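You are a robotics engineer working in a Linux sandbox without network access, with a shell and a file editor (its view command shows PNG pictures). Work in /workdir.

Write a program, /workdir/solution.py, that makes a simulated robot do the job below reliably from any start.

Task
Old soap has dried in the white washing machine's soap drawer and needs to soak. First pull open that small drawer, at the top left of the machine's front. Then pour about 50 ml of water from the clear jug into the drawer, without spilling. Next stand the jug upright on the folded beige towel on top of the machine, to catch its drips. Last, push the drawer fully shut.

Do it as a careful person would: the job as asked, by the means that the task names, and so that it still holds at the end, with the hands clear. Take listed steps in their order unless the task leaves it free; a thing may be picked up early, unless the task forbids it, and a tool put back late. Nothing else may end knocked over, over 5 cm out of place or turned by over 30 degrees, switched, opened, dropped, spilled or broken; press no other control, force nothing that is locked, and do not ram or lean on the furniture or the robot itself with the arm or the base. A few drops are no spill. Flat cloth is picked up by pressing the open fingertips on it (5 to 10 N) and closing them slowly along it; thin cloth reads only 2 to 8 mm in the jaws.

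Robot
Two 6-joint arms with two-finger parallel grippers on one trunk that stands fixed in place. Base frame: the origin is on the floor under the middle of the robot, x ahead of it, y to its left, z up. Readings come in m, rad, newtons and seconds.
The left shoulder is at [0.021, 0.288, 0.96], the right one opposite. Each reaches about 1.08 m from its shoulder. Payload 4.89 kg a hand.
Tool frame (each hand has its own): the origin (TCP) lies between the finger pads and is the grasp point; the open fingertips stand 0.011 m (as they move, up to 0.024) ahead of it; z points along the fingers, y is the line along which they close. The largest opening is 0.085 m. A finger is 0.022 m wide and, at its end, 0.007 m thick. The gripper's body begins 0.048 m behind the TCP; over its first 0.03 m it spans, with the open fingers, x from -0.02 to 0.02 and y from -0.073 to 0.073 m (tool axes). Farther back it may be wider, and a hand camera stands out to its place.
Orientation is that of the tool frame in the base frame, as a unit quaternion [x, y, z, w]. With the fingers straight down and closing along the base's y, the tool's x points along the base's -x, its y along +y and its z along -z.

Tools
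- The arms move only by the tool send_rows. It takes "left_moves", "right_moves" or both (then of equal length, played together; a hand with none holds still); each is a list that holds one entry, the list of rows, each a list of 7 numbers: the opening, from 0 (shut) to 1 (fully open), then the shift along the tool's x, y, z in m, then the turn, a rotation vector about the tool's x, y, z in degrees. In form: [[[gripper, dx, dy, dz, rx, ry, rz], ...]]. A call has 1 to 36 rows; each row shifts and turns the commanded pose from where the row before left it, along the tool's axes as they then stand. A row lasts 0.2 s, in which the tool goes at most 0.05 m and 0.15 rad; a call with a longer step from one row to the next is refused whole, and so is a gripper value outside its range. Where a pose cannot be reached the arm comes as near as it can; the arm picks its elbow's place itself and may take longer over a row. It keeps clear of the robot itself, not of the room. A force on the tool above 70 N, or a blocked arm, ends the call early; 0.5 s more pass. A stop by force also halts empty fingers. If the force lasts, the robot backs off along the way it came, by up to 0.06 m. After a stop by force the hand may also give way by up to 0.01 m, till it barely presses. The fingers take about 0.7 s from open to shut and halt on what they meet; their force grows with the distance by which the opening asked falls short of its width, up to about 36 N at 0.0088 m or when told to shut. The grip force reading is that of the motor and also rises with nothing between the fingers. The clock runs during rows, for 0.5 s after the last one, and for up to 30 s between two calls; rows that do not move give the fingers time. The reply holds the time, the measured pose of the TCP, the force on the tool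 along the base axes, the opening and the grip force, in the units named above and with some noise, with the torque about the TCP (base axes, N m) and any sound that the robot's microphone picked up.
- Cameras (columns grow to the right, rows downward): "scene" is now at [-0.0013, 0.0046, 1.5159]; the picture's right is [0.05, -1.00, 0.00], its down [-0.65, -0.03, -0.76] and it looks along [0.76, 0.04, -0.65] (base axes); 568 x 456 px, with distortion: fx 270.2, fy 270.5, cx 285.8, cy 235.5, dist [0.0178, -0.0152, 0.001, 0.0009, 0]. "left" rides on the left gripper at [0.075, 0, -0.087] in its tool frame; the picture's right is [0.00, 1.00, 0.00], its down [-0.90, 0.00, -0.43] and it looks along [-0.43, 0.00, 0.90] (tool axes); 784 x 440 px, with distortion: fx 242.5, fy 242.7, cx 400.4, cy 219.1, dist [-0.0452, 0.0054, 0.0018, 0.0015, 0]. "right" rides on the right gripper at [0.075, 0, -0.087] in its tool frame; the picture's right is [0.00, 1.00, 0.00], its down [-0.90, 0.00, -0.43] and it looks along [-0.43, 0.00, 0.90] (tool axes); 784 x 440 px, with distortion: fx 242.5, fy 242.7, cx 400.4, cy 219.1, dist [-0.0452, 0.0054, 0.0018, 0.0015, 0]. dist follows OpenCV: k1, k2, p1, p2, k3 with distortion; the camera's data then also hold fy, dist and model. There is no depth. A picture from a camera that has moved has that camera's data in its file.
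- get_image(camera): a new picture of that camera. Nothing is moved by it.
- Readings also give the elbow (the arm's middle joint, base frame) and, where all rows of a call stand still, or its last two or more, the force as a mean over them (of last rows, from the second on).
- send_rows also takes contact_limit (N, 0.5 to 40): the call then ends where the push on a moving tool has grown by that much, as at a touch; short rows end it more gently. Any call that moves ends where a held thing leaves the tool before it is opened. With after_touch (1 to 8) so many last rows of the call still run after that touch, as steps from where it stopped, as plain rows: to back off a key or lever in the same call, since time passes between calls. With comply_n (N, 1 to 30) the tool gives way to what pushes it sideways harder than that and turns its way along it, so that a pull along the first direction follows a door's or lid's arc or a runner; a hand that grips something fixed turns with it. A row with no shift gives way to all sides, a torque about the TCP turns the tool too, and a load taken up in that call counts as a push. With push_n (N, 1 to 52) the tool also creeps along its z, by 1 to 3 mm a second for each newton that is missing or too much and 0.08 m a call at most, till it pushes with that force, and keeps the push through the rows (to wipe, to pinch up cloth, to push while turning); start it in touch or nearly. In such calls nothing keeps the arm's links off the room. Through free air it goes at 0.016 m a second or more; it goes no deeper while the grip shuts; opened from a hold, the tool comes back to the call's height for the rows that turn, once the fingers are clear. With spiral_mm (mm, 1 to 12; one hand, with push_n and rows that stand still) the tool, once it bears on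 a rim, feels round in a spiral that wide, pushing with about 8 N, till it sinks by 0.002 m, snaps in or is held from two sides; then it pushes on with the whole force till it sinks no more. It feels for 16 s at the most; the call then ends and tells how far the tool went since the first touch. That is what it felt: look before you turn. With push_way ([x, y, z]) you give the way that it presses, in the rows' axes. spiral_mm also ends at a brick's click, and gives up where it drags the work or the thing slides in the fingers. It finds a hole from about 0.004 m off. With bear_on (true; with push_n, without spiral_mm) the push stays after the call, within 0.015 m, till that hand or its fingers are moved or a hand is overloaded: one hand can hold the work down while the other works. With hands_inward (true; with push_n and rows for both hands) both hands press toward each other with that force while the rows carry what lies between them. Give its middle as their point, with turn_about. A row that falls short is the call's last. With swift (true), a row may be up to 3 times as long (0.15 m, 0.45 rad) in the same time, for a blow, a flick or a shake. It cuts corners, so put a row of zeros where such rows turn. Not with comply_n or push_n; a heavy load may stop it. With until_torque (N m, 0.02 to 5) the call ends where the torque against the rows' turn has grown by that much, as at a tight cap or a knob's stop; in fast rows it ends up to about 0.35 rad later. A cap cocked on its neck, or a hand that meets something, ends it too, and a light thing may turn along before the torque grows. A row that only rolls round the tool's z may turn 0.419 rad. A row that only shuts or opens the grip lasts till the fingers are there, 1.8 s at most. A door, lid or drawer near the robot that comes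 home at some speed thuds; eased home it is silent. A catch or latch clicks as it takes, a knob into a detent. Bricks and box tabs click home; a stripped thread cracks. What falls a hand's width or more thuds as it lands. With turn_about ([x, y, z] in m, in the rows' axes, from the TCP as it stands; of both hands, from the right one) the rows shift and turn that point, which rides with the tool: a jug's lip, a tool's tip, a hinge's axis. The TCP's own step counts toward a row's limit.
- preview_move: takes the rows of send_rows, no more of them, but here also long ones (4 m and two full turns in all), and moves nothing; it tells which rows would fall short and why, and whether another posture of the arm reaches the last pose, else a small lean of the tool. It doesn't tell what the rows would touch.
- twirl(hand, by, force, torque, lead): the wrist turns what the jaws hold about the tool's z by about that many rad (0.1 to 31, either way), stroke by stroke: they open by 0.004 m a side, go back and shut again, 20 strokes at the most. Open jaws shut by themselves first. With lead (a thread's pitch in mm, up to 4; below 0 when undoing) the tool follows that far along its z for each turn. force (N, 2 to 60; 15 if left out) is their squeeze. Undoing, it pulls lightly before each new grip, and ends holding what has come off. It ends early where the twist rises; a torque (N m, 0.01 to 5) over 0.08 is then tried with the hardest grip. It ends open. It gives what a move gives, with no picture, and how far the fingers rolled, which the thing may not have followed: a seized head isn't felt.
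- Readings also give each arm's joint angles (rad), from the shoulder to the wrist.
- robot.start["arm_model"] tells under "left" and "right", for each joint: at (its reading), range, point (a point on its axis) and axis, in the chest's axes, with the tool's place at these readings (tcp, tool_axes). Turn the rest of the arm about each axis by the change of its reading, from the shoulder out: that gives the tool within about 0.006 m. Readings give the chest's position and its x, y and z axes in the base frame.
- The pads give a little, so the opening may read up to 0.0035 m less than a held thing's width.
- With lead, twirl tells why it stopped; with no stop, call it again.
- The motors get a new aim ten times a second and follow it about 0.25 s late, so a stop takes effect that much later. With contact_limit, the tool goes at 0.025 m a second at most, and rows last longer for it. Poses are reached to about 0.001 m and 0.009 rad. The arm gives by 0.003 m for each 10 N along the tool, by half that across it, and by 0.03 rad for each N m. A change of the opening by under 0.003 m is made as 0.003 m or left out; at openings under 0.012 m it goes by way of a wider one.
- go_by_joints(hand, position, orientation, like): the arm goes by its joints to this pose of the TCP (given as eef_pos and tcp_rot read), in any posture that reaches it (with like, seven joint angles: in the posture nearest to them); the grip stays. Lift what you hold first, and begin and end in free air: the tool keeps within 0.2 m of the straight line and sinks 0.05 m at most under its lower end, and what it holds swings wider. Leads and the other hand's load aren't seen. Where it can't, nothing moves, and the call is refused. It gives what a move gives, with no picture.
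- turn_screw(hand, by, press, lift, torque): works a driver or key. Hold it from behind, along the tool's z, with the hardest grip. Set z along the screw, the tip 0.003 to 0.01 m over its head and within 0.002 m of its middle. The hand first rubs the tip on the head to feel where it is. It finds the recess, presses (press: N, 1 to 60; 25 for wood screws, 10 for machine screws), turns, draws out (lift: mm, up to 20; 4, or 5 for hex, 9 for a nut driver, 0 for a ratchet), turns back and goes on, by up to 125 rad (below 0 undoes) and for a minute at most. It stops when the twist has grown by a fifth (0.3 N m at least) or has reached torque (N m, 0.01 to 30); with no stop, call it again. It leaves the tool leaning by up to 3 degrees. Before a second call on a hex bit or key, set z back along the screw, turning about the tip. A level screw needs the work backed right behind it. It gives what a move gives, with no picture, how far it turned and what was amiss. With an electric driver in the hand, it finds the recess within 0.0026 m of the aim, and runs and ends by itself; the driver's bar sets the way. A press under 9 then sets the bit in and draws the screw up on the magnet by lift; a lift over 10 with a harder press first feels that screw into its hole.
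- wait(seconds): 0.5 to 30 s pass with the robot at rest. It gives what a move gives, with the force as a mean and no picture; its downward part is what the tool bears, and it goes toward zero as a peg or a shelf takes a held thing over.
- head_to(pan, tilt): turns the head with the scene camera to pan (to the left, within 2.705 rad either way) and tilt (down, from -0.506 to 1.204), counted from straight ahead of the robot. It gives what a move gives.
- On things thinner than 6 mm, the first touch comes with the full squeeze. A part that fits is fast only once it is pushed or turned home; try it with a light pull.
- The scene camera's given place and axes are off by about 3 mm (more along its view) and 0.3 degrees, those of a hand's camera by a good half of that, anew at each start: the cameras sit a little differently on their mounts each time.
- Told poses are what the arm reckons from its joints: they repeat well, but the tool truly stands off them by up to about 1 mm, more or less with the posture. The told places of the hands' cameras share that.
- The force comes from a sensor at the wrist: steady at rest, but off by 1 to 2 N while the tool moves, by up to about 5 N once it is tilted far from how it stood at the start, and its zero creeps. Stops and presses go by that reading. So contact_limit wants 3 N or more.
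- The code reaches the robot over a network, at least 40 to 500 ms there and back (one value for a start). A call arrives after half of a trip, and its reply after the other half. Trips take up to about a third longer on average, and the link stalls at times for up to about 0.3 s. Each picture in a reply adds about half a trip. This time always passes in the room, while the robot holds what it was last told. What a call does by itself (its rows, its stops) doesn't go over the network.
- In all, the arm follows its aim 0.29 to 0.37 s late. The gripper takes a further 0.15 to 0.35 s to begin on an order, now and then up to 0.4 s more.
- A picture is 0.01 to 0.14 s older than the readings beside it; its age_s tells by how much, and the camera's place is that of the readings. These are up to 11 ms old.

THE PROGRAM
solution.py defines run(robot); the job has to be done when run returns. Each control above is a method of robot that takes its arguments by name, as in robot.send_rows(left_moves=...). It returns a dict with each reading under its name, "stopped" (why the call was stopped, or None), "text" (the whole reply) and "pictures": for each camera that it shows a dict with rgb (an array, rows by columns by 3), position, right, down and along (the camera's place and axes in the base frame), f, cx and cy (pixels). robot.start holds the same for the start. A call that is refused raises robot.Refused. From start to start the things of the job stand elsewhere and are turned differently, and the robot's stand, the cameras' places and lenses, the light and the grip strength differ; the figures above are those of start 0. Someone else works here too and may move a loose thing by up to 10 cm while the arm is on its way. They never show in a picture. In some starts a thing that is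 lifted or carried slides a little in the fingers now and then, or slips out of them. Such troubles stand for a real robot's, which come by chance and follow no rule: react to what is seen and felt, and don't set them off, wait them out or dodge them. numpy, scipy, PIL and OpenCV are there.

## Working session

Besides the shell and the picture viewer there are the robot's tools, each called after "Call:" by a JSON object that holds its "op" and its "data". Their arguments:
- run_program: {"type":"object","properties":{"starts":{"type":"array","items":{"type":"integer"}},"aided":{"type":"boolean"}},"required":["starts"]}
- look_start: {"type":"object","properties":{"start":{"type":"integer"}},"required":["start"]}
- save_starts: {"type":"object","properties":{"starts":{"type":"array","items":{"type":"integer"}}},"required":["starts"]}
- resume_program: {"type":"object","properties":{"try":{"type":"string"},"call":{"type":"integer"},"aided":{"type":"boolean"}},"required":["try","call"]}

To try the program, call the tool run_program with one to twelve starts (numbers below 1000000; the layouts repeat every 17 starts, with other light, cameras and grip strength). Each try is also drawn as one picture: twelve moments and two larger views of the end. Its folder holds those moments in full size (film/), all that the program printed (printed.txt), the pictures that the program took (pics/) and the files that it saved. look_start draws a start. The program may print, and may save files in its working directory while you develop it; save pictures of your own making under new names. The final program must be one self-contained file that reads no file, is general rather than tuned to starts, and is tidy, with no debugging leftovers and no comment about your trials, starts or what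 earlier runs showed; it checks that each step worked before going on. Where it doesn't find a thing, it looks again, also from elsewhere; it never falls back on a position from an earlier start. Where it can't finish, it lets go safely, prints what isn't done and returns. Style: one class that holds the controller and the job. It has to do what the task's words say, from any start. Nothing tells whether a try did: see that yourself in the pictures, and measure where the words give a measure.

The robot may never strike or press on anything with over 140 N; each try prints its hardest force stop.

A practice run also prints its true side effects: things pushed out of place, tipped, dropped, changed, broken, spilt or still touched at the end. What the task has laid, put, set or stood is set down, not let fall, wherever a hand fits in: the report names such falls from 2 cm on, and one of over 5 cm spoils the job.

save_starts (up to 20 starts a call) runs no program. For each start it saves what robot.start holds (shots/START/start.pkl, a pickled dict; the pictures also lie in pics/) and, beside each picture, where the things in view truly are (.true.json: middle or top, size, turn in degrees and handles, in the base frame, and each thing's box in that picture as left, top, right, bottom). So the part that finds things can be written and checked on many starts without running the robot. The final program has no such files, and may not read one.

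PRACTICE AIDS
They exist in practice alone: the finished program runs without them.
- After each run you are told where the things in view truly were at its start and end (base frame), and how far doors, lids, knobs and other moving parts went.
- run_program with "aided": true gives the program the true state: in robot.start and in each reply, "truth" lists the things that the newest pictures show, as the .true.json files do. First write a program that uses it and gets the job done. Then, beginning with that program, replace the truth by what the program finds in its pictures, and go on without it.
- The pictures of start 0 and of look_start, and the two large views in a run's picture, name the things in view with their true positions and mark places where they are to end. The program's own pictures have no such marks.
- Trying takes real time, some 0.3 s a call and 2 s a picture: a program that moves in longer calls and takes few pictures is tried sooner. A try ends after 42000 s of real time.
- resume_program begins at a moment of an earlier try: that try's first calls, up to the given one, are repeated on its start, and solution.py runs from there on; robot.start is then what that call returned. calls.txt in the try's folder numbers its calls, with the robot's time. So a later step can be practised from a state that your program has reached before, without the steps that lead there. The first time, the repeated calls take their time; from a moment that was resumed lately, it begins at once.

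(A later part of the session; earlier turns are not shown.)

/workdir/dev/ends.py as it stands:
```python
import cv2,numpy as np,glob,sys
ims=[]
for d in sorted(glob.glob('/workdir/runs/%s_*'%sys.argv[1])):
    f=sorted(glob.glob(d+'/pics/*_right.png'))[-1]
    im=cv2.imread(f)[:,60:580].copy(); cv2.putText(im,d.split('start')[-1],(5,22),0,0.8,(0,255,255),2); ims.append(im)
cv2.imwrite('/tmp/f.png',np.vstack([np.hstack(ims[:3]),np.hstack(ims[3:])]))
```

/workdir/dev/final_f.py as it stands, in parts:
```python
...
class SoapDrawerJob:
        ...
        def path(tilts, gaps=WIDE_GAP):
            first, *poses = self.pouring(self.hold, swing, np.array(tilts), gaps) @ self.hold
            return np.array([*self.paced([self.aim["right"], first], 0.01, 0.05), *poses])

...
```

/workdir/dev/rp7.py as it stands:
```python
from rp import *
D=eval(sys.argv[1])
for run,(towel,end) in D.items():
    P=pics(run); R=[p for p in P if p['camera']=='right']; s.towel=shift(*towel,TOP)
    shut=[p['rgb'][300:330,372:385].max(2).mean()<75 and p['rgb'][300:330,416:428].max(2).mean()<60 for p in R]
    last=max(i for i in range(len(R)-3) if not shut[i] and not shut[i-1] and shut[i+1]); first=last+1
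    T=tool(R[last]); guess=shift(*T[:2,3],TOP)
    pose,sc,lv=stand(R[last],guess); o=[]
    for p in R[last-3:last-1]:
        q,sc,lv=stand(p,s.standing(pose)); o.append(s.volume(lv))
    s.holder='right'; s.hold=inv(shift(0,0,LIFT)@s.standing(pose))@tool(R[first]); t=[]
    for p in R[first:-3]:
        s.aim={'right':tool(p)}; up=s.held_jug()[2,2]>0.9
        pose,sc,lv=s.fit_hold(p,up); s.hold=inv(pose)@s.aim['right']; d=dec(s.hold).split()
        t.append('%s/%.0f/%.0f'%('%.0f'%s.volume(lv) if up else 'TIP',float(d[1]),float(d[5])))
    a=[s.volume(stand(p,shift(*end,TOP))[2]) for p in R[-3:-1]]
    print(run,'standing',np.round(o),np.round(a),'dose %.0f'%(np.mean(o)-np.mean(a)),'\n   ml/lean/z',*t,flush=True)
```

Call:
{"op": "run_program", "data": {"starts": [87,88,89,90,99,113]}}

```text
start 87: the program ran to its end; ended at 208 s after 105 calls; force stops 0; side effects: none; picture: runs/032_start87/film.png
truly, at the start (base frame, m): washing machine soap drawer middle [0.746, -0.005, 0.77], slid to 0.0 (shut 0.0, open 0.2); water jug middle [0.767, -0.142, 0.93], turned -51.0 degrees; folded hand towel middle [0.793, -0.41, 0.878], turned -7.0 degrees; washing machine power button middle [0.623, -0.328, 0.76], slid to -0.0 (shut 0.0, open 0.002); washing machine program dial middle [0.633, -0.173, 0.776], turned to -0.0 degrees (shut 0.0, open 315.0); washing machine start button middle [0.611, -0.433, 0.76], slid to -0.0 (shut 0.0, open 0.002)
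truly, at the end (base frame, m): washing machine soap drawer middle [0.746, -0.005, 0.77], slid to -0.0 (shut 0.0, open 0.2); water jug middle [0.762, -0.394, 0.974], turned -27.0 degrees; folded hand towel middle [0.793, -0.41, 0.872], turned -7.0 degrees; microwave door middle [0.372, 0.652, 0.992], turned to 0.0 degrees (shut 0.0, open 100.0); microwave power dial middle [0.596, 0.598, 1.045], turned to 180.0 degrees (shut 0.0, open 180.0); microwave timer dial middle [0.596, 0.598, 0.948], turned to -0.0 degrees (shut 0.0, open 300.0)
truly, parts that move: washing machine soap drawer slides from 0 (shut) to 200 (open) mm: 0 at the start, 0 to 180.6 on the way, -0 at the end; washing machine power button slides from 0 (shut) to 2 (open) mm: -0 at the start, -0 to -0 on the way, -0 at the end; washing machine program dial turns from 0 (shut) to 315 (open) degrees: -0 at the start, -0 to -0 on the way, -0 at the end; washing machine start button slides from 0 (shut) to 2 (open) mm: -0 at the start, -0 to -0 on the way, -0 at the end; microwave door turns from 0 (shut) to 100 (open) degrees: 0 at the start, 0 to 0 on the way, 0 at the end; microwave power dial turns from 0 (shut) to 180 (open) degrees: 180 at the start, 180 to 180 on the way, 180 at the end; microwave timer dial turns from 0 (shut) to 300 (open) degrees: -0 at the start, -0 to -0 on the way, -0 at the end; washing machine door turns from 0 (shut) to 130 (open) degrees: 0 at the start, 0 to 0 on the way, 0 at the end
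Poured about 59 ml.

start 88: the program ran to its end; ended at 230 s after 117 calls; force stops 0; side effects: none; picture: runs/032_start88/film.png
truly, at the start (base frame, m): washing machine soap drawer middle [0.712, 0.093, 0.77], slid to 0.0 (shut 0.0, open 0.2); water jug middle [0.766, 0.132, 0.93], turned -111.0 degrees; folded hand towel middle [0.78, -0.229, 0.878], turned -153.0 degrees; microwave power dial middle [0.491, 0.673, 1.045], turned to 180.0 degrees (shut 0.0, open 180.0); washing machine power button middle [0.629, -0.243, 0.76], slid to -0.0 (shut 0.0, open 0.002)
truly, at the end (base frame, m): washing machine soap drawer middle [0.712, 0.093, 0.77], slid to -0.0 (shut 0.0, open 0.2); water jug middle [0.797, -0.212, 0.975], turned -154.0 degrees; folded hand towel middle [0.78, -0.229, 0.873], turned -153.0 degrees; microwave power dial middle [0.491, 0.673, 1.045], turned to 180.0 degrees (shut 0.0, open 180.0); microwave door middle [0.261, 0.701, 0.992], turned to 0.0 degrees (shut 0.0, open 100.0); microwave timer dial middle [0.491, 0.673, 0.948], turned to -0.0 degrees (shut 0.0, open 300.0); aired towel middle [0.736, 0.693, 1.188], its own corners [[0.738, 0.559, 1.076], [0.746, 0.821, 1.079], [0.736, 0.816, 1.081], [0.732, 0.565, 1.084]], 7% lying open
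truly, parts that move: washing machine soap drawer slides from 0 (shut) to 200 (open) mm: 0 at the start, 0 to 182 on the way, -0 at the end; microwave power dial turns from 0 (shut) to 180 (open) degrees: 180 at the start, 180 to 180 on the way, 180 at the end; washing machine power button slides from 0 (shut) to 2 (open) mm: -0 at the start, -0 to -0 on the way, -0 at the end; microwave door turns from 0 (shut) to 100 (open) degrees: 0 at the start, 0 to 0 on the way, 0 at the end; microwave timer dial turns from 0 (shut) to 300 (open) degrees: -0 at the start, -0 to -0 on the way, -0 at the end; washing machine start button slides from 0 (shut) to 2 (open) mm: -0 at the start, -0 to -0 on the way, -0 at the end; washing machine program dial turns from 0 (shut) to 315 (open) degrees: -0 at the start, -0 to -0 on the way, -0 at the end; washing machine door turns from 0 (shut) to 130 (open) degrees: 0 at the start, 0 to 0 on the way, 0 at the end
Poured about 57 ml.

start 89: the program ran to its end; ended at 188 s after 102 calls; force stops 0; side effects: none; picture: runs/032_start89/film.png
truly, at the start (base frame, m): washing machine soap drawer middle [0.724, 0.02, 0.77], slid to 0.0 (shut 0.0, open 0.2); water jug middle [0.759, 0.019, 0.93], turned 17.0 degrees; folded hand towel middle [0.752, -0.302, 0.878], turned 29.0 degrees; microwave power dial middle [0.552, 0.617, 1.045], turned to 180.0 degrees (shut 0.0, open 180.0); washing machine program dial middle [0.619, -0.153, 0.776], turned to -0.0 degrees (shut 0.0, open 315.0)
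truly, at the end (base frame, m): washing machine soap drawer middle [0.724, 0.02, 0.77], slid to 0.0 (shut 0.0, open 0.2); water jug middle [0.723, -0.289, 0.975], turned -28.0 degrees; folded hand towel middle [0.752, -0.302, 0.873], turned 29.0 degrees; microwave power dial middle [0.552, 0.617, 1.045], turned to 180.0 degrees (shut 0.0, open 180.0); microwave door middle [0.325, 0.662, 0.992], turned to 0.0 degrees (shut 0.0, open 100.0); microwave timer dial middle [0.552, 0.617, 0.948], turned to -0.0 degrees (shut 0.0, open 300.0)
truly, parts that move: washing machine soap drawer slides from 0 (shut) to 200 (open) mm: 0 at the start, 0 to 181.3 on the way, 0 at the end; microwave power dial turns from 0 (shut) to 180 (open) degrees: 180 at the start, 180 to 180 on the way, 180 at the end; washing machine program dial turns from 0 (shut) to 315 (open) degrees: -0 at the start, -0 to -0 on the way, -0 at the end; microwave door turns from 0 (shut) to 100 (open) degrees: 0 at the start, 0 to 0 on the way, 0 at the end; microwave timer dial turns from 0 (shut) to 300 (open) degrees: -0 at the start, -0 to -0 on the way, -0 at the end; washing machine power button slides from 0 (shut) to 2 (open) mm: -0 at the start, -0 to -0 on the way, -0 at the end; washing machine door turns from 0 (shut) to 130 (open) degrees: 0 at the start, 0 to 0 on the way, 0 at the end; washing machine start button slides from 0 (shut) to 2 (open) mm: -0 at the start, -0 to -0 on the way, -0 at the end
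Poured about 41 ml.

start 90: the program ran to its end; ended at 216 s after 101 calls; force stops 0; side effects: none; picture: runs/032_start90/film.png
truly, at the start (base frame, m): washing machine soap drawer middle [0.732, 0.176, 0.77], slid to 0.0 (shut 0.0, open 0.2); water jug middle [0.751, 0.084, 0.93], turned 55.0 degrees; folded hand towel middle [0.803, -0.239, 0.878], turned -178.0 degrees
truly, at the end (base frame, m): washing machine soap drawer middle [0.732, 0.176, 0.77], slid to 0.0 (shut 0.0, open 0.2); water jug middle [0.781, -0.235, 0.975], turned -17.0 degrees; folded hand towel middle [0.803, -0.239, 0.872], turned -178.0 degrees; microwave power dial middle [0.493, 0.749, 1.045], turned to 180.0 degrees (shut 0.0, open 180.0); microwave door middle [0.262, 0.769, 0.992], turned to 0.0 degrees (shut 0.0, open 100.0); microwave timer dial middle [0.493, 0.749, 0.948], turned to -0.0 degrees (shut 0.0, open 300.0); aired towel middle [0.737, 0.776, 1.188], its own corners [[0.743, 0.643, 1.076], [0.743, 0.905, 1.079], [0.733, 0.9, 1.081], [0.737, 0.648, 1.084]], 7% lying open
truly, parts that move: washing machine soap drawer slides from 0 (shut) to 200 (open) mm: 0 at the start, 0 to 180.4 on the way, 0 at the end; microwave power dial turns from 0 (shut) to 180 (open) degrees: 180 at the start, 180 to 180 on the way, 180 at the end; microwave door turns from 0 (shut) to 100 (open) degrees: 0 at the start, 0 to 0 on the way, 0 at the end; microwave timer dial turns from 0 (shut) to 300 (open) degrees: -0 at the start, -0 to -0 on the way, -0 at the end; washing machine start button slides from 0 (shut) to 2 (open) mm: -0 at the start, -0 to -0 on the way, -0 at the end; washing machine power button slides from 0 (shut) to 2 (open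) mm: -0 at the start, -0 to -0 on the way, -0 at the end; tumble dryer water tank slides from 0 (shut) to 200 (open) mm: 0 at the start, 0 to 0 on the way, 0 at the end; washing machine program dial turns from 0 (shut) to 315 (open) degrees: -0 at the start, -0 to -0 on the way, -0 at the end
Poured about 48 ml.

start 99: the program ran to its end; ended at 191 s after 101 calls; force stops 0; side effects: none; picture: runs/032_start99/film.png
truly, at the start (base frame, m): washing machine soap drawer middle [0.726, 0.156, 0.77], slid to 0.0 (shut 0.0, open 0.2); water jug middle [0.74, 0.142, 0.93], turned -167.0 degrees; folded hand towel middle [0.805, -0.083, 0.878], turned -172.0 degrees; washing machine program dial middle [0.643, -0.029, 0.776], turned to -0.0 degrees (shut 0.0, open 315.0)
truly, at the end (base frame, m): washing machine soap drawer middle [0.726, 0.156, 0.77], slid to -0.0 (shut 0.0, open 0.2); water jug middle [0.814, -0.066, 0.974], turned -139.0 degrees; folded hand towel middle [0.805, -0.083, 0.872], turned -172.0 degrees; microwave power dial middle [0.478, 0.725, 1.045], turned to 180.0 degrees (shut 0.0, open 180.0); microwave door middle [0.247, 0.741, 0.992], turned to 0.0 degrees (shut 0.0, open 100.0); microwave timer dial middle [0.478, 0.725, 0.948], turned to -0.0 degrees (shut 0.0, open 300.0); aired towel middle [0.721, 0.756, 1.188], its own corners [[0.73, 0.623, 1.076], [0.726, 0.885, 1.079], [0.716, 0.88, 1.081], [0.724, 0.628, 1.084]], 7% lying open
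truly, parts that move: washing machine soap drawer slides from 0 (shut) to 200 (open) mm: 0 at the start, 0 to 180.4 on the way, -0 at the end; washing machine program dial turns from 0 (shut) to 315 (open) degrees: -0 at the start, -0 to -0 on the way, -0 at the end; microwave power dial turns from 0 (shut) to 180 (open) degrees: 180 at the start, 180 to 180 on the way, 180 at the end; microwave door turns from 0 (shut) to 100 (open) degrees: 0 at the start, 0 to 0 on the way, 0 at the end; microwave timer dial turns from 0 (shut) to 300 (open) degrees: -0 at the start, -0 to -0 on the way, -0 at the end; washing machine start button slides from 0 (shut) to 2 (open) mm: -0 at the start, -0 to -0 on the way, -0 at the end; washing machine power button slides from 0 (shut) to 2 (open) mm: -0 at the start, -0 to -0 on the way, -0 at the end; washing machine door turns from 0 (shut) to 130 (open) degrees: 0 at the start, 0 to 0 on the way, 0 at the end
Poured about 52 ml.

start 113: the program ran to its end; ended at 266 s after 130 calls; force stops 0; side effects: none; picture: runs/032_start113/film.png
truly, at the start (base frame, m): washing machine soap drawer middle [0.734, 0.032, 0.77], slid to 0.0 (shut 0.0, open 0.2); water jug middle [0.834, 0.076, 0.93], turned 2.0 degrees; folded hand towel middle [0.748, -0.3, 0.878], turned 83.0 degrees
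truly, at the end (base frame, m): washing machine soap drawer middle [0.734, 0.032, 0.77], slid to 0.0 (shut 0.0, open 0.2); water jug middle [0.725, -0.295, 0.975], turned -27.0 degrees; folded hand towel middle [0.748, -0.3, 0.873], turned 83.0 degrees; microwave door middle [0.335, 0.675, 0.992], turned to 0.0 degrees (shut 0.0, open 100.0); microwave power dial middle [0.562, 0.629, 1.045], turned to 180.0 degrees (shut 0.0, open 180.0); microwave timer dial middle [0.562, 0.629, 0.948], turned to -0.0 degrees (shut 0.0, open 300.0)
truly, parts that move: washing machine soap drawer slides from 0 (shut) to 200 (open) mm: 0 at the start, 0 to 181.2 on the way, 0 at the end; microwave door turns from 0 (shut) to 100 (open) degrees: 0 at the start, 0 to 0 on the way, 0 at the end; microwave power dial turns from 0 (shut) to 180 (open) degrees: 180 at the start, 180 to 180 on the way, 180 at the end; microwave timer dial turns from 0 (shut) to 300 (open) degrees: -0 at the start, -0 to -0 on the way, -0 at the end; washing machine program dial turns from 0 (shut) to 315 (open) degrees: -0 at the start, -0 to -0 on the way, -0 at the end; washing machine power button slides from 0 (shut) to 2 (open) mm: -0 at the start, -0 to -0 on the way, -0 at the end; washing machine door turns from 0 (shut) to 130 (open) degrees: 0 at the start, 0 to 0 on the way, 0 at the end; washing machine start button slides from 0 (shut) to 2 (open) mm: -0 at the start, -0 to -0 on the way, -0 at the end
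Poured about 52 ml.
```

```bash
cd /workdir; for s in 88 113; do echo "== $s"; awk '{printf "%s%s ", ($4=="get_image"?"P":($4=="wait"?"w":"m")), int($2)}' runs/032_start$s/calls.txt | cut -c100-; echo; done; cd dev; export OMP_NUM_THREADS=1
(timeout 200 python3 rp7.py "{'032_87':((0.793,-0.41),(0.762,-0.394)),'032_88':((0.78,-0.229),(0.797,-0.212)),'032_89':((0.752,-0.302),(0.723,-0.289))}" > /tmp/a.txt 2>&1 & timeout 200 python3 rp7.py "{'032_90':((0.803,-0.239),(0.781,-0.235)),'032_99':((0.805,-0.083),(0.814,-0.066)),'032_113':((0.748,-0.3),(0.725,-0.295))}" > /tmp/b.txt 2>&1; wait); cat /tmp/a.txt /tmp/b.txt; python3 ends.py 032
```

```text
== 88
m50 P50 m53 P53 m55 P56 m58 P58 m60 m63 P63 m64 w65 m68 m69 w71 P71 m76 m80 w81 P82 m85 w86 P86 w88 P88 w90 P90 w93 P93 m97 m100 m104 P104 m107 m112 m116 w117 w118 P118 w120 P120 w123 P123 m127 m131 m134 P135 m137 m142 m146 w147 w149 P149 w151 P151 w153 P153 m158 m163 m167 m171 m176 w177 P177 P178 w180 m182 w183 m184 w185 m188 m189 m191 P192 m194 P194 m199 P199 m202 m206 m207 m212 m216 m219 m221 m222 m224 P224 m227 m229 

== 113
P50 m53 P53 m56 P56 m58 P59 m60 m63 P63 m64 w66 m68 m70 w71 P71 m76 m79 m84 w85 P85 w87 P88 w90 P90 w92 P93 m97 m100 m104 P104 m107 m112 m116 w117 w118 P118 w120 P121 w123 P123 m127 m131 m134 P134 m137 m142 m147 w148 w149 P149 w152 P152 w154 P154 m159 w160 P160 m164 m168 m171 P172 m174 m179 m183 w184 w185 P186 w188 P188 w190 P190 m195 m200 m204 m208 m213 w214 P214 P215 w217 m219 w221 m222 w223 m225 m227 m229 P229 m232 P232 m236 P236 m240 m243 m245 m249 m253 m257 m258 m259 m261 P261 m266 

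032_87 standing [563. 569.] [505. 508.] dose 59 
   ml/lean/z 559/13/132 562/13/133 562/13/133 562/13/133 562/13/133 TIP/13/134 502/13/134 502/13/134 502/13/134 503/13/134 503/13/134 504/13/134 522/13/134
032_88 standing [433. 435.] [387. 393.] dose 44 
   ml/lean/z 427/14/136 433/8/139 433/8/139 432/8/139 433/8/139 432/8/139 TIP/7/139 394/5/141 394/5/141 393/5/141 TIP/5/140 374/2/143 374/2/143 375/2/143 371/1/148
032_89 standing [468. 480.] [439. 438.] dose 36 
   ml/lean/z 471/11/138 476/10/138 476/10/138 476/10/138 476/10/138 TIP/9/138 434/9/139 435/9/139 434/9/139 429/8/138 428/8/138
032_90 standing [487. 490.] [436. 438.] dose 51 
   ml/lean/z 478/13/137 483/13/137 483/13/137 484/13/137 483/13/137 TIP/13/137 435/12/138 435/12/138 435/12/138 423/12/137
032_99 standing [652. 219.] [482. 485.] dose -48 
   ml/lean/z 402/14/200
032_113 standing [457. 461.] [400. 406.] dose 56 
   ml/lean/z 727/24/137 457/24/137 457/24/137 457/24/137 457/24/137 TIP/24/137 438/22/137 438/22/137 438/22/137 TIP/21/137 417/20/137 417/20/137 417/20/137 418/20/137 TIP/20/138 405/18/137 405/18/138 406/18/137 401/18/137
```

View /tmp/f.png

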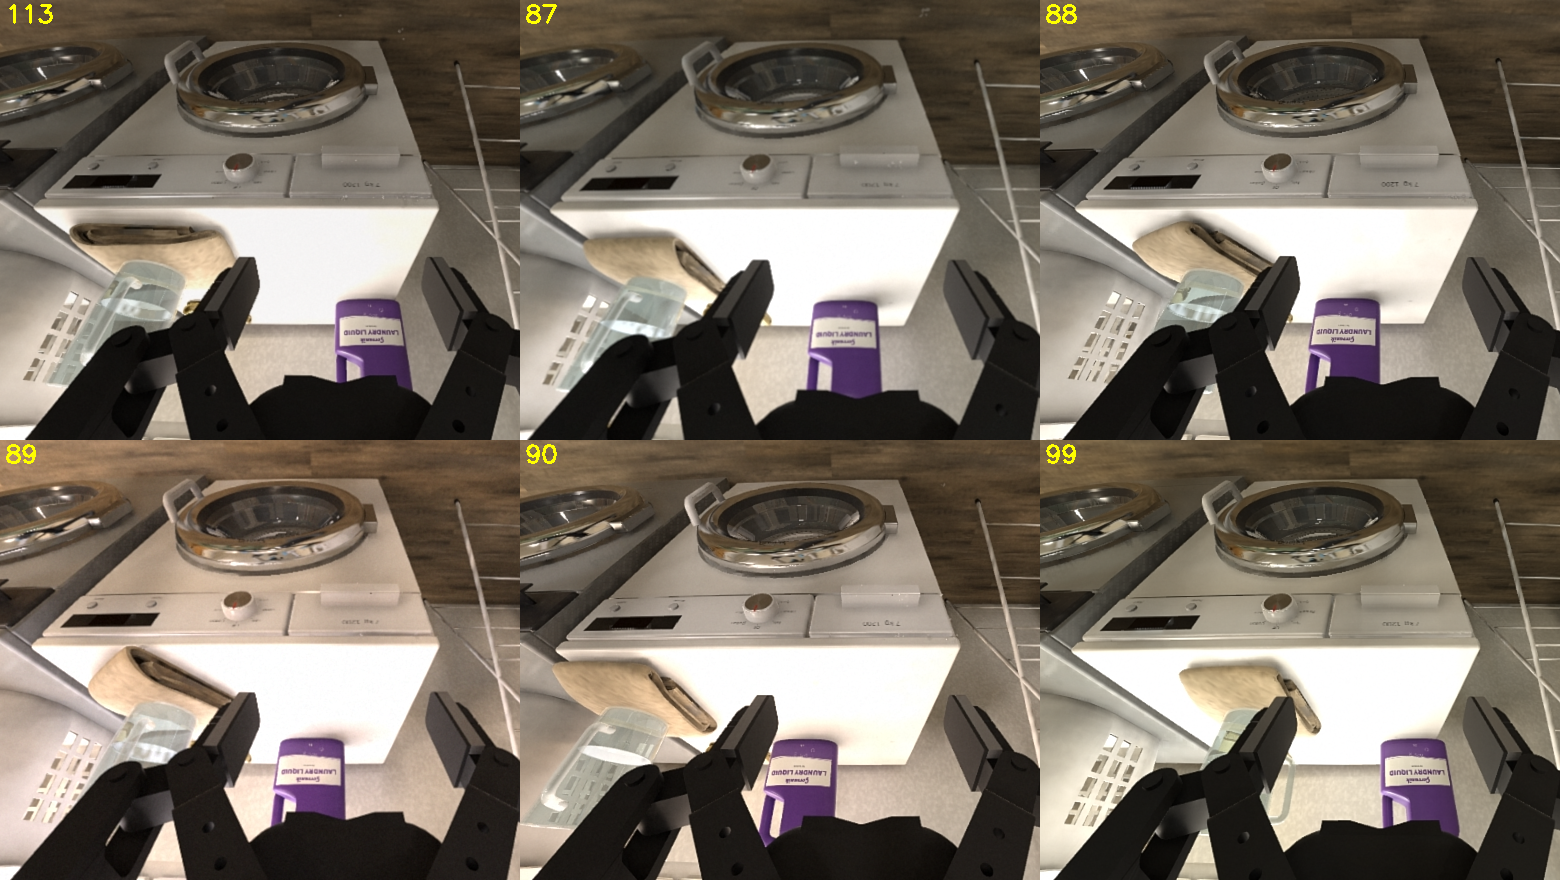

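```bash
cd /workdir; cmp solution.py dev/final_f.py && echo same; wc -l solution.py; ls -dt */ | head; nproc; uptime
```

```text
same
1205 solution.py
runs/
dev/
pics/
shots/
start0/
2
 16:01:19 up 1 day, 19:15,  0 users,  load average: 1.33, 0.43, 0.15
```

```bash
cd /workdir/runs; ls -d 03[0-2]*; for d in 030_* 031_* 032_*; do [ -d $d ] || continue; a=$(find $d -type f -printf '%T@\n' | sort -n | head -1); b=$(find $d -type f -printf '%T@\n' | sort -n | tail -1); echo $d $(date -d @${a%.*} +%H:%M) $(date -d @${b%.*} +%H:%M) pics $(ls $d/pics | grep -c png) calls $(wc -l < $d/calls.txt); done
```

```text
030_start75
030_start76
030_start77
030_start78
030_start80
030_start83
031_start81
031_start82
031_start84
031_start85
031_start86
031_start96
032_start113
032_start87
032_start88
032_start89
032_start90
032_start99
030_start75 00:00 05:39 pics 28 calls 104
030_start76 00:00 06:06 pics 32 calls 112
030_start77 00:00 05:41 pics 28 calls 101
030_start78 00:00 06:15 pics 38 calls 137
030_start80 00:00 05:44 pics 34 calls 131
030_start83 00:00 05:40 pics 29 calls 102
031_start81 00:00 08:15 pics 34 calls 121
031_start82 00:00 08:06 pics 33 calls 120
031_start84 00:00 07:38 pics 28 calls 101
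031_start85 00:00 07:38 pics 28 calls 104
031_start86 00:00 07:38 pics 28 calls 100
031_start96 00:00 12:48 pics 104 calls 395
032_start113 00:00 15:22 pics 37 calls 130
032_start87 00:00 14:42 pics 31 calls 105
032_start88 00:00 14:57 pics 33 calls 117
032_start89 00:00 14:33 pics 30 calls 102
032_start90 00:00 14:38 pics 28 calls 101
032_start99 00:00 14:36 pics 28 calls 101
```

```bash
cd /workdir/dev; OMP_NUM_THREADS=1 timeout 200 python3 rp6.py "{'032_99':((0.74,0.142),(0.805,-0.083),(0.814,-0.066))}" 032_99 2>&1 | tail -8
```

```text
  64 0.53 529 ml lean  22.9 sag -0.57 z 135.9 r 50.4 
  67 0.54 529 ml lean  23.0 sag -0.55 z 136.0 r 50.3 
  72 0.64 pause  lean  23.7 sag -0.44 z 136.0 r 49.8 
  80 0.58 476 ml lean  23.7 sag -0.82 z 135.9 r 49.9 
  82 0.54 476 ml lean  23.7 sag -0.83 z 135.9 r 49.7 
  85 0.59 476 ml lean  23.7 sag -0.84 z 135.9 r 49.8 
  93 0.75 478 ml lean  23.7 sag -1.05 z 135.8 r 49.9 
 after ['482(0.75)', '485(0.64)']
```

```bash
cd /workdir/runs; for d in 0*; do [ -d $d ] || continue; a=$(find $d -type f -newermt 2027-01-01 -printf '%T@\n' | sort -n | head -1); b=$(find $d -type f -printf '%T@\n' | sort -n | tail -1); echo $d $(date -d @${a%.*} +%d.%H:%M) $(date -d @${b%.*} +%d.%H:%M) calls $(wc -l < $d/calls.txt); done 2>/dev/null | awk '{print}' | column -c 200
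```

```text
bash: column: command not found
```

```bash
cd /workdir/runs; python3 - <<'E'
import os,glob,time,collections
g=collections.OrderedDict()
for d in sorted(glob.glob('0*')):
    if not os.path.isdir(d): continue
    ts=[os.path.getmtime(os.path.join(r,f)) for r,_,fs in os.walk(d) for f in fs]
    ts=[t for t in ts if t>1e9]
    try: n=sum(1 for _ in open(d+'/calls.txt'))
    except: n=0
    if ts: g.setdefault(d[:3],[]).append((min(ts),max(ts),n))
prev=None
for k,v in g.items():
    e=max(x[1] for x in v); f=min(x[1] for x in v)
    print(k,len(v),'first end',time.strftime('%d %H:%M',time.gmtime(f)),'last',time.strftime('%H:%M',time.gmtime(e)),'since prev %s'%(None if prev is None else round((f-prev)/60)),[x[2] for x in v])
    prev=e
E
```

```text
002 1 first end 03 14:02 last 14:02 since prev None [14]
003 1 first end 03 14:04 last 14:04 since prev 3 [13]
004 1 first end 03 14:09 last 14:09 since prev 4 [29]
005 1 first end 03 14:15 last 14:15 since prev 7 [56]
006 1 first end 03 14:27 last 14:27 since prev 11 [63]
007 1 first end 03 15:10 last 15:10 since prev 43 [89]
008 1 first end 03 15:34 last 15:34 since prev 24 [40]
009 3 first end 03 16:03 last 16:05 since prev 30 [66, 66, 94]
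010 12 first end 03 16:12 last 16:14 since prev 7 [66, 66, 66, 66, 66, 66, 68, 43, 66, 66, 66, 66]
011 1 first end 03 16:24 last 16:24 since prev 9 [52]
012 1 first end 03 21:06 last 21:06 since prev 283 [40]
013 12 first end 03 21:13 last 00:01 since prev 7 [91, 138, 95, 105, 95, 10, 106, 53, 102, 125, 159, 142]
014 12 first end 04 00:47 last 02:16 since prev 47 [88, 80, 53, 82, 80, 91, 81, 90, 80, 80, 94, 86]
015 1 first end 04 02:45 last 02:45 since prev 29 [52]
016 1 first end 04 04:26 last 04:26 since prev 101 [78]
017 1 first end 04 04:50 last 04:50 since prev 24 [79]
018 1 first end 04 05:42 last 05:42 since prev 52 [86]
019 12 first end 04 06:45 last 08:56 since prev 63 [0, 93, 0, 0, 0, 0, 105, 77, 93, 0, 0, 106]
020 6 first end 04 11:13 last 11:43 since prev 138 [136, 108, 100, 104, 107, 103]
021 1 first end 04 12:12 last 12:12 since prev 30 [60]
022 8 first end 04 12:34 last 12:45 since prev 22 [93, 91, 97, 93, 90, 91, 37, 98]
023 3 first end 04 13:10 last 13:22 since prev 25 [187, 157, 123]
024 6 first end 04 13:54 last 15:14 since prev 33 [104, 149, 101, 102, 107, 106]
025 1 first end 04 16:33 last 16:33 since prev 80 [62]
026 1 first end 04 21:01 last 21:01 since prev 268 [114]
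027 6 first end 04 21:45 last 00:48 since prev 43 [104, 146, 103, 104, 183, 138]
028 6 first end 05 01:35 last 02:11 since prev 47 [100, 99, 118, 101, 100, 101]
029 6 first end 05 03:57 last 04:25 since prev 106 [136, 100, 112, 114, 103, 101]
030 6 first end 05 05:39 last 06:15 since prev 74 [104, 112, 101, 137, 131, 102]
031 6 first end 05 07:38 last 12:48 since prev 82 [121, 120, 101, 104, 100, 395]
032 6 first end 05 14:33 last 15:22 since prev 105 [130, 105, 117, 102, 101, 101]
```

Call:
{"op": "run_program", "data": {"starts": [91,92]}}

```text
start 91: the program ran to its end; ended at 301 s after 159 calls; force stops 0; side effects: none; picture: runs/033_start91/film.png
truly, at the start (base frame, m): washing machine soap drawer middle [0.714, 0.155, 0.77], slid to 0.0 (shut 0.0, open 0.2); water jug middle [0.842, 0.137, 0.93], turned 9.0 degrees; folded hand towel middle [0.813, -0.141, 0.878], turned 65.0 degrees
truly, at the end (base frame, m): washing machine soap drawer middle [0.714, 0.155, 0.77], slid to 0.0 (shut 0.0, open 0.2); water jug middle [0.804, -0.136, 0.975], turned -33.0 degrees; folded hand towel middle [0.813, -0.141, 0.872], turned 65.0 degrees; microwave power dial middle [0.494, 0.735, 1.045], turned to 180.0 degrees (shut 0.0, open 180.0); microwave door middle [0.264, 0.763, 0.992], turned to 0.0 degrees (shut 0.0, open 100.0); microwave timer dial middle [0.494, 0.735, 0.948], turned to -0.0 degrees (shut 0.0, open 300.0); aired towel middle [0.738, 0.755, 1.188], its own corners [[0.74, 0.621, 1.076], [0.749, 0.883, 1.079], [0.739, 0.878, 1.081], [0.734, 0.627, 1.084]], 7% lying open
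truly, parts that move: washing machine soap drawer slides from 0 (shut) to 200 (open) mm: 0 at the start, 0 to 180.6 on the way, 0 at the end; microwave power dial turns from 0 (shut) to 180 (open) degrees: 180 at the start, 180 to 180 on the way, 180 at the end; microwave door turns from 0 (shut) to 100 (open) degrees: 0 at the start, 0 to 0 on the way, 0 at the end; microwave timer dial turns from 0 (shut) to 300 (open) degrees: -0 at the start, -0 to -0 on the way, -0 at the end; washing machine start button slides from 0 (shut) to 2 (open) mm: -0 at the start, -0 to -0 on the way, -0 at the end; washing machine program dial turns from 0 (shut) to 315 (open) degrees: -0 at the start, -0 to -0 on the way, -0 at the end; washing machine power button slides from 0 (shut) to 2 (open) mm: -0 at the start, -0 to -0 on the way, -0 at the end; washing machine door turns from 0 (shut) to 130 (open) degrees: 0 at the start, 0 to 0 on the way, 0 at the end
Poured about 49 ml.

start 92: the program ran to its end; ended at 216 s after 102 calls; force stops 0; side effects: none; picture: runs/033_start92/film.png
truly, at the start (base frame, m): washing machine soap drawer middle [0.668, 0.16, 0.77], slid to 0.0 (shut 0.0, open 0.2); water jug middle [0.686, 0.114, 0.93], turned 134.0 degrees; folded hand towel middle [0.758, -0.212, 0.878], turned -73.0 degrees; microwave power dial middle [0.389, 0.715, 1.045], turned to 180.0 degrees (shut 0.0, open 180.0)
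truly, at the end (base frame, m): washing machine soap drawer middle [0.668, 0.16, 0.77], slid to -0.0 (shut 0.0, open 0.2); water jug middle [0.734, -0.207, 0.973], turned -6.0 degrees; folded hand towel middle [0.758, -0.212, 0.871], turned -73.0 degrees; microwave power dial middle [0.389, 0.715, 1.045], turned to 180.0 degrees (shut 0.0, open 180.0); aired towel middle [0.631, 0.76, 1.188], its own corners [[0.647, 0.627, 1.076], [0.628, 0.889, 1.079], [0.618, 0.883, 1.081], [0.64, 0.632, 1.084]], 7% lying open; microwave timer dial middle [0.389, 0.715, 0.948], turned to -0.0 degrees (shut 0.0, open 300.0); microwave door middle [0.158, 0.718, 0.992], turned to 0.0 degrees (shut 0.0, open 100.0)
truly, parts that move: washing machine soap drawer slides from 0 (shut) to 200 (open) mm: 0 at the start, 0 to 181.6 on the way, -0 at the end; microwave power dial turns from 0 (shut) to 180 (open) degrees: 180 at the start, 180 to 180 on the way, 180 at the end; microwave timer dial turns from 0 (shut) to 300 (open) degrees: -0 at the start, -0 to -0 on the way, -0 at the end; microwave door turns from 0 (shut) to 100 (open) degrees: 0 at the start, 0 to 0 on the way, 0 at the end; washing machine start button slides from 0 (shut) to 2 (open) mm: -0 at the start, -0 to -0 on the way, -0 at the end; washing machine program dial turns from 0 (shut) to 315 (open) degrees: -0 at the start, -0 to -0 on the way, -0 at the end; washing machine power button slides from 0 (shut) to 2 (open) mm: -0 at the start, -0 to -0 on the way, -0 at the end; washing machine door turns from 0 (shut) to 130 (open) degrees: 0 at the start, 0 to 0 on the way, 0 at the end
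Poured about 50 ml.
```

```bash
cd /workdir/runs; cat 033_start91/printed.txt; cat 033_start92/printed.txt; cut -c1-110 033_start91/calls.txt | sed -n 1,165p | awk '{printf "%s | ", $0; if (NR%2==0) print ""}' | head -90
```

```text
Poured about 49 ml.
Poured about 50 ml.
1 2.8 s send_rows | 2 6.1 s send_rows | 
3 7.3 s head_to | 4 7.3 s get_image | 
5 7.9 s get_image | 6 11.2 s send_rows | 
7 14.2 s send_rows | 8 14.3 s get_image | 
9 15.4 s send_rows | 10 15.4 s get_image | 
11 19.5 s send_rows | 12 21.2 s send_rows | 
13 23.9 s send_rows | 14 24.8 s send_rows | 
15 27.2 s send_rows | 16 29.8 s send_rows | 
17 31.9 s send_rows | 18 33.9 s send_rows | 
19 37.9 s send_rows | 20 37.9 s get_image | 
21 39.8 s send_rows | 22 40.9 s send_rows | 
23 43.8 s send_rows | 24 46.8 s send_rows | 
25 47.7 s send_rows | 26 49.1 s send_rows | 
27 50.7 s send_rows | 28 50.7 s get_image | 
29 53.6 s send_rows | 30 53.7 s get_image | 
31 56.0 s send_rows | 32 56.0 s get_image | 
33 58.9 s send_rows | 34 59.0 s get_image | 
35 60.2 s send_rows | 36 63.4 s send_rows | 
37 63.5 s get_image | 38 64.7 s send_rows | 
39 65.8 s wait | 40 68.3 s send_rows | 
41 69.9 s send_rows | 42 71.0 s wait | 
43 71.0 s get_image | 44 75.6 s send_rows | 
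45 79.3 s send_rows | 46 83.0 s send_rows | 
47 87.3 s send_rows | 48 88.4 s wait | 
49 88.5 s get_image | 50 90.5 s wait | 
51 90.6 s get_image | 52 92.6 s wait | 
53 92.7 s get_image | 54 94.8 s wait | 
55 94.8 s get_image | 56 99.0 s send_rows | 
57 102.3 s send_rows | 58 106.1 s send_rows | 
59 106.2 s get_image | 60 108.8 s send_rows | 
61 113.3 s send_rows | 62 117.5 s send_rows | 
63 118.6 s wait | 64 119.6 s wait | 
65 119.7 s get_image | 66 121.7 s wait | 
67 121.8 s get_image | 68 123.8 s wait | 
69 123.9 s get_image | 70 129.1 s send_rows | 
71 133.5 s send_rows | 72 137.9 s send_rows | 
73 142.2 s send_rows | 74 147.2 s send_rows | 
75 148.3 s wait | 76 148.3 s get_image | 
77 149.4 s get_image | 78 151.0 s send_rows | 
79 152.1 s wait | 80 152.2 s get_image | 
81 153.2 s get_image | 82 156.1 s send_rows | 
83 157.2 s wait | 84 157.3 s get_image | 
85 158.3 s get_image | 86 161.2 s send_rows | 
87 162.2 s wait | 88 162.3 s get_image | 
89 163.3 s get_image | 90 167.5 s send_rows | 
91 171.2 s send_rows | 92 175.0 s send_rows | 
93 179.2 s send_rows | 94 180.3 s wait | 
95 180.4 s get_image | 96 182.4 s wait | 
97 184.7 s send_rows | 98 185.8 s wait | 
99 186.8 s send_rows | 100 187.8 s wait | 
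101 191.0 s send_rows | 102 192.6 s send_rows | 
103 194.9 s send_rows | 104 194.9 s get_image | 
105 197.6 s send_rows | 106 197.7 s get_image | 
107 201.3 s send_rows | 108 204.3 s send_rows | 
109 204.3 s get_image | 110 207.5 s send_rows | 
111 210.5 s send_rows | 112 210.6 s get_image | 
113 213.3 s send_rows | 114 213.3 s get_image | 
115 215.9 s send_rows | 116 216.0 s get_image | 
117 217.2 s send_rows | 118 220.4 s send_rows | 
119 220.4 s get_image | 120 221.7 s send_rows | 
121 222.8 s wait | 122 225.1 s send_rows | 
123 226.7 s send_rows | 124 227.8 s wait | 
125 227.8 s get_image | 126 232.4 s send_rows | 
127 236.8 s send_rows | 128 240.5 s send_rows | 
129 244.8 s send_rows | 130 245.8 s wait | 
131 245.9 s get_image | 132 247.0 s get_image | 
133 248.5 s wait | 134 250.9 s send_rows | 
135 251.9 s wait | 136 252.9 s send_rows | 
137 254.0 s wait | 138 254.9 s send_rows | 
139 256.0 s wait | 140 258.2 s send_rows | 
141 259.7 s send_rows | 142 261.9 s send_rows | 
143 262.0 s get_image | 144 264.6 s send_rows | 
145 264.7 s get_image | 146 269.4 s send_rows | 
147 269.4 s get_image | 148 273.0 s send_rows | 
149 276.3 s send_rows | 150 278.1 s send_rows | 
151 282.3 s send_rows | 152 286.6 s send_rows | 
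153 290.1 s send_rows | 154 291.3 s send_rows | 
155 292.6 s send_rows | 156 294.4 s send_rows | 
157 294.5 s get_image | 158 297.5 s send_rows | 
159 300.5 s send_rows | 
```

View /workdir/runs/033_start91/film.png

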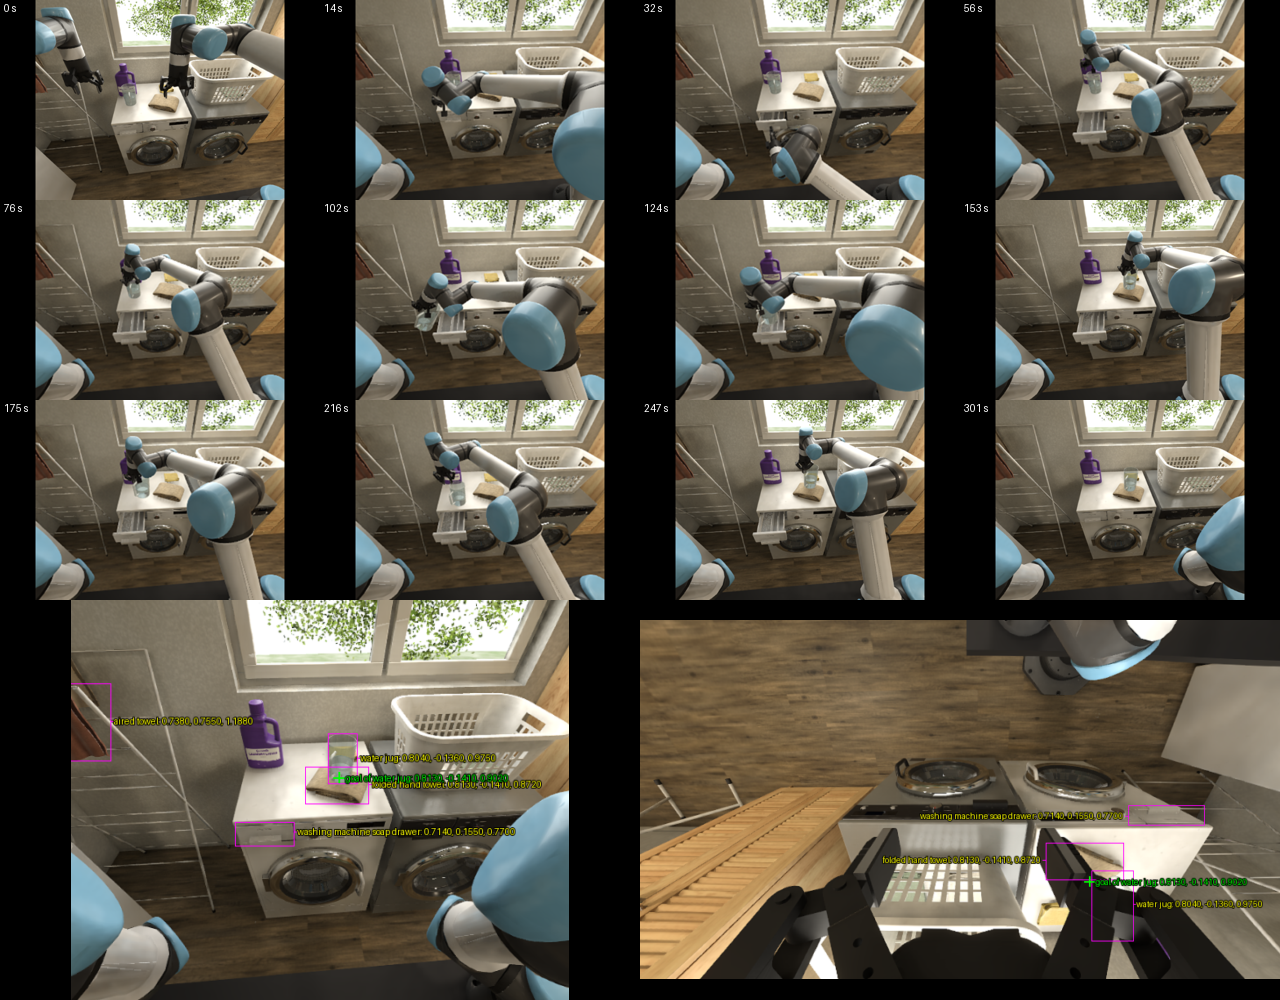

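View /workdir/runs/033_start92/film.png

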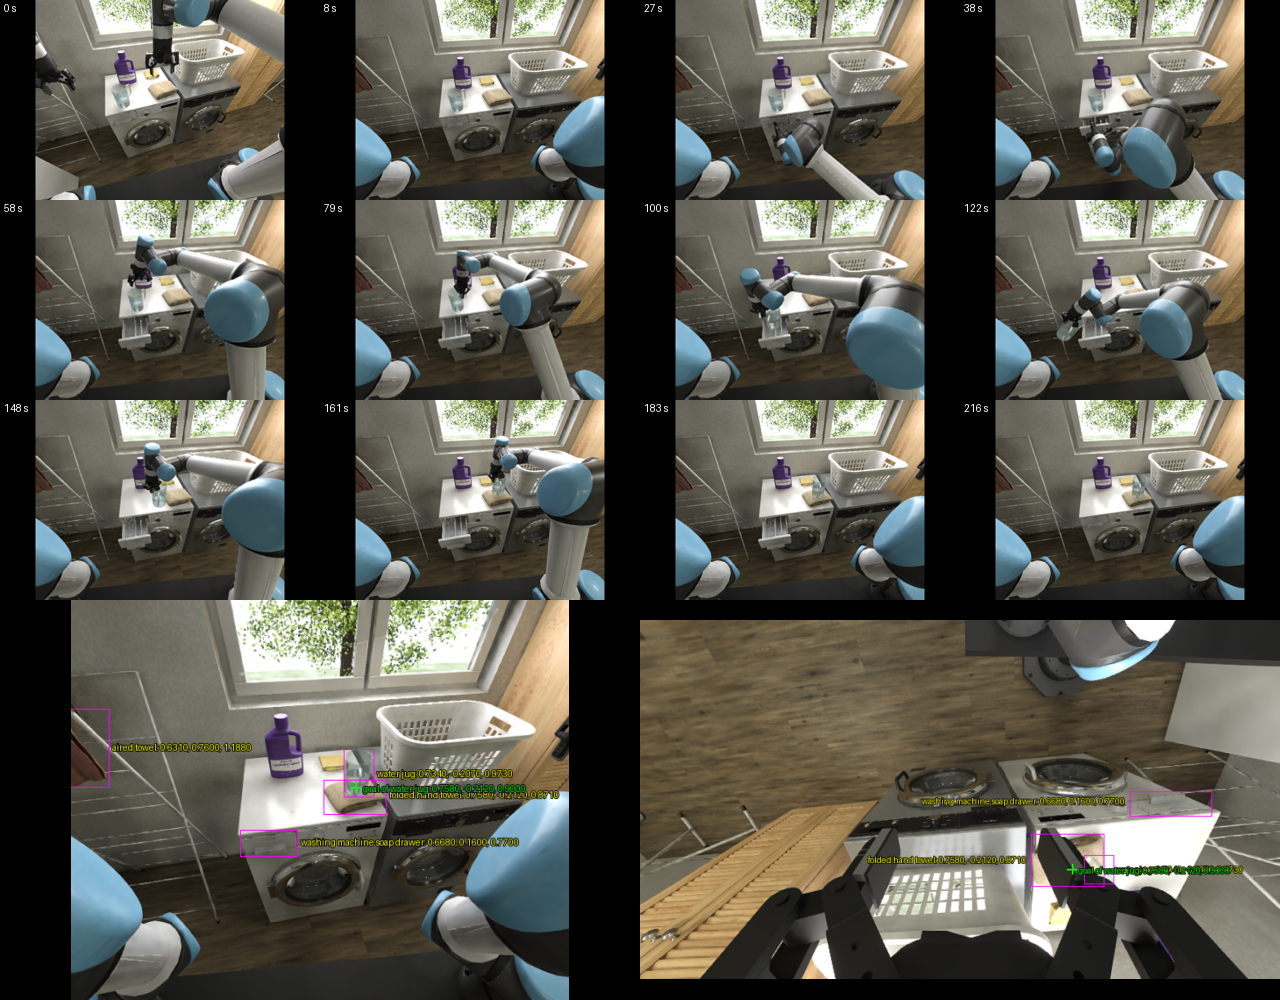

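```bash
cd /workdir/dev; OMP_NUM_THREADS=1 timeout 250 python3 rp6.py "{'033_91':((0.842,0.137),(0.813,-0.141),(0.804,-0.136)),'033_92':((0.686,0.114),(0.758,-0.212),(0.734,-0.207))}" 033_91 033_92 2>&1 | tail -50
```

```text
== 033_91
 before ['511(0.75)', '509(0.74)']
  54 0.58 500 ml lean  23.0 sag -0.77 z 137.1 r 48.1 
  63 0.62 504 ml lean  23.0 sag -0.69 z 137.0 r 47.8 
  65 0.61 504 ml lean  22.9 sag -0.73 z 137.0 r 48.0 
  67 0.62 504 ml lean  22.9 sag -0.78 z 137.0 r 48.0 
  70 0.62 505 ml lean  22.9 sag -0.80 z 136.9 r 47.8 
  75 0.62 pause  lean  22.6 sag  0.65 z 137.0 r 48.1 
  83 0.62 456 ml lean  22.3 sag  0.43 z 136.8 r 47.8 
  85 0.61 455 ml lean  22.3 sag  0.56 z 137.0 r 47.9 
  88 0.63 455 ml lean  22.2 sag  0.43 z 136.7 r 47.8 
  97 0.72 454 ml lean  22.1 sag -0.08 z 136.6 r 47.7 
  101 0.72 455 ml lean  22.1 sag -0.05 z 136.7 r 47.6 
  105 0.67 456 ml lean  22.1 sag -0.24 z 136.5 r 47.5 
  109 0.72 455 ml lean  22.1 sag -0.25 z 136.6 r 47.6 
  117 0.71 459 ml lean  18.8 sag -0.83 z 135.7 r 48.2 
  128 0.15 687 ml lean  18.6 sag -1.09 z 136.1 r 49.5 
  130 0.21 157 ml lean  24.2 sag -7.89 z 168.5 r 50.6 
  136 0.14 595 ml lean  26.1 sag -14.38 z 193.7 r 48.4 
  138 0.22 610 ml lean  30.1 sag -13.61 z 237.3 r 47.4 
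  141 0.20 766 ml lean  21.3 sag -6.02 z 238.0 r 62.5 
  144 0.35 644 ml lean  12.9 sag -6.88 z 280.4 r 69.5 
  151 0.38 428 ml lean  13.8 sag -7.67 z 277.7 r 69.8 
  158 0.36 611 ml lean  16.1 sag -6.74 z 280.7 r 69.4 
 after ['457(0.72)', '464(0.64)']
== 033_92
 before ['535(0.76)', '534(0.76)']
  56 0.69 526 ml lean  13.4 sag -1.12 z 134.9 r 48.1 
  63 0.53 533 ml lean  13.2 sag -1.15 z 135.0 r 48.2 
  65 0.51 533 ml lean  13.2 sag -1.14 z 135.0 r 48.2 
  68 0.51 533 ml lean  13.2 sag -1.13 z 135.0 r 48.2 
  70 0.53 534 ml lean  13.3 sag -1.14 z 135.1 r 48.2 
  76 0.64 pause  lean  13.1 sag -0.46 z 135.4 r 48.7 
  84 0.51 484 ml lean  12.2 sag -1.10 z 135.9 r 48.7 
  86 0.52 487 ml lean  12.1 sag -1.47 z 135.2 r 48.4 
  88 0.52 484 ml lean  12.1 sag -1.21 z 135.8 r 48.7 
  98 0.49 475 ml lean  11.5 sag -2.00 z 134.5 r 48.3 
 after ['496(0.70)', '492(0.68)']
```

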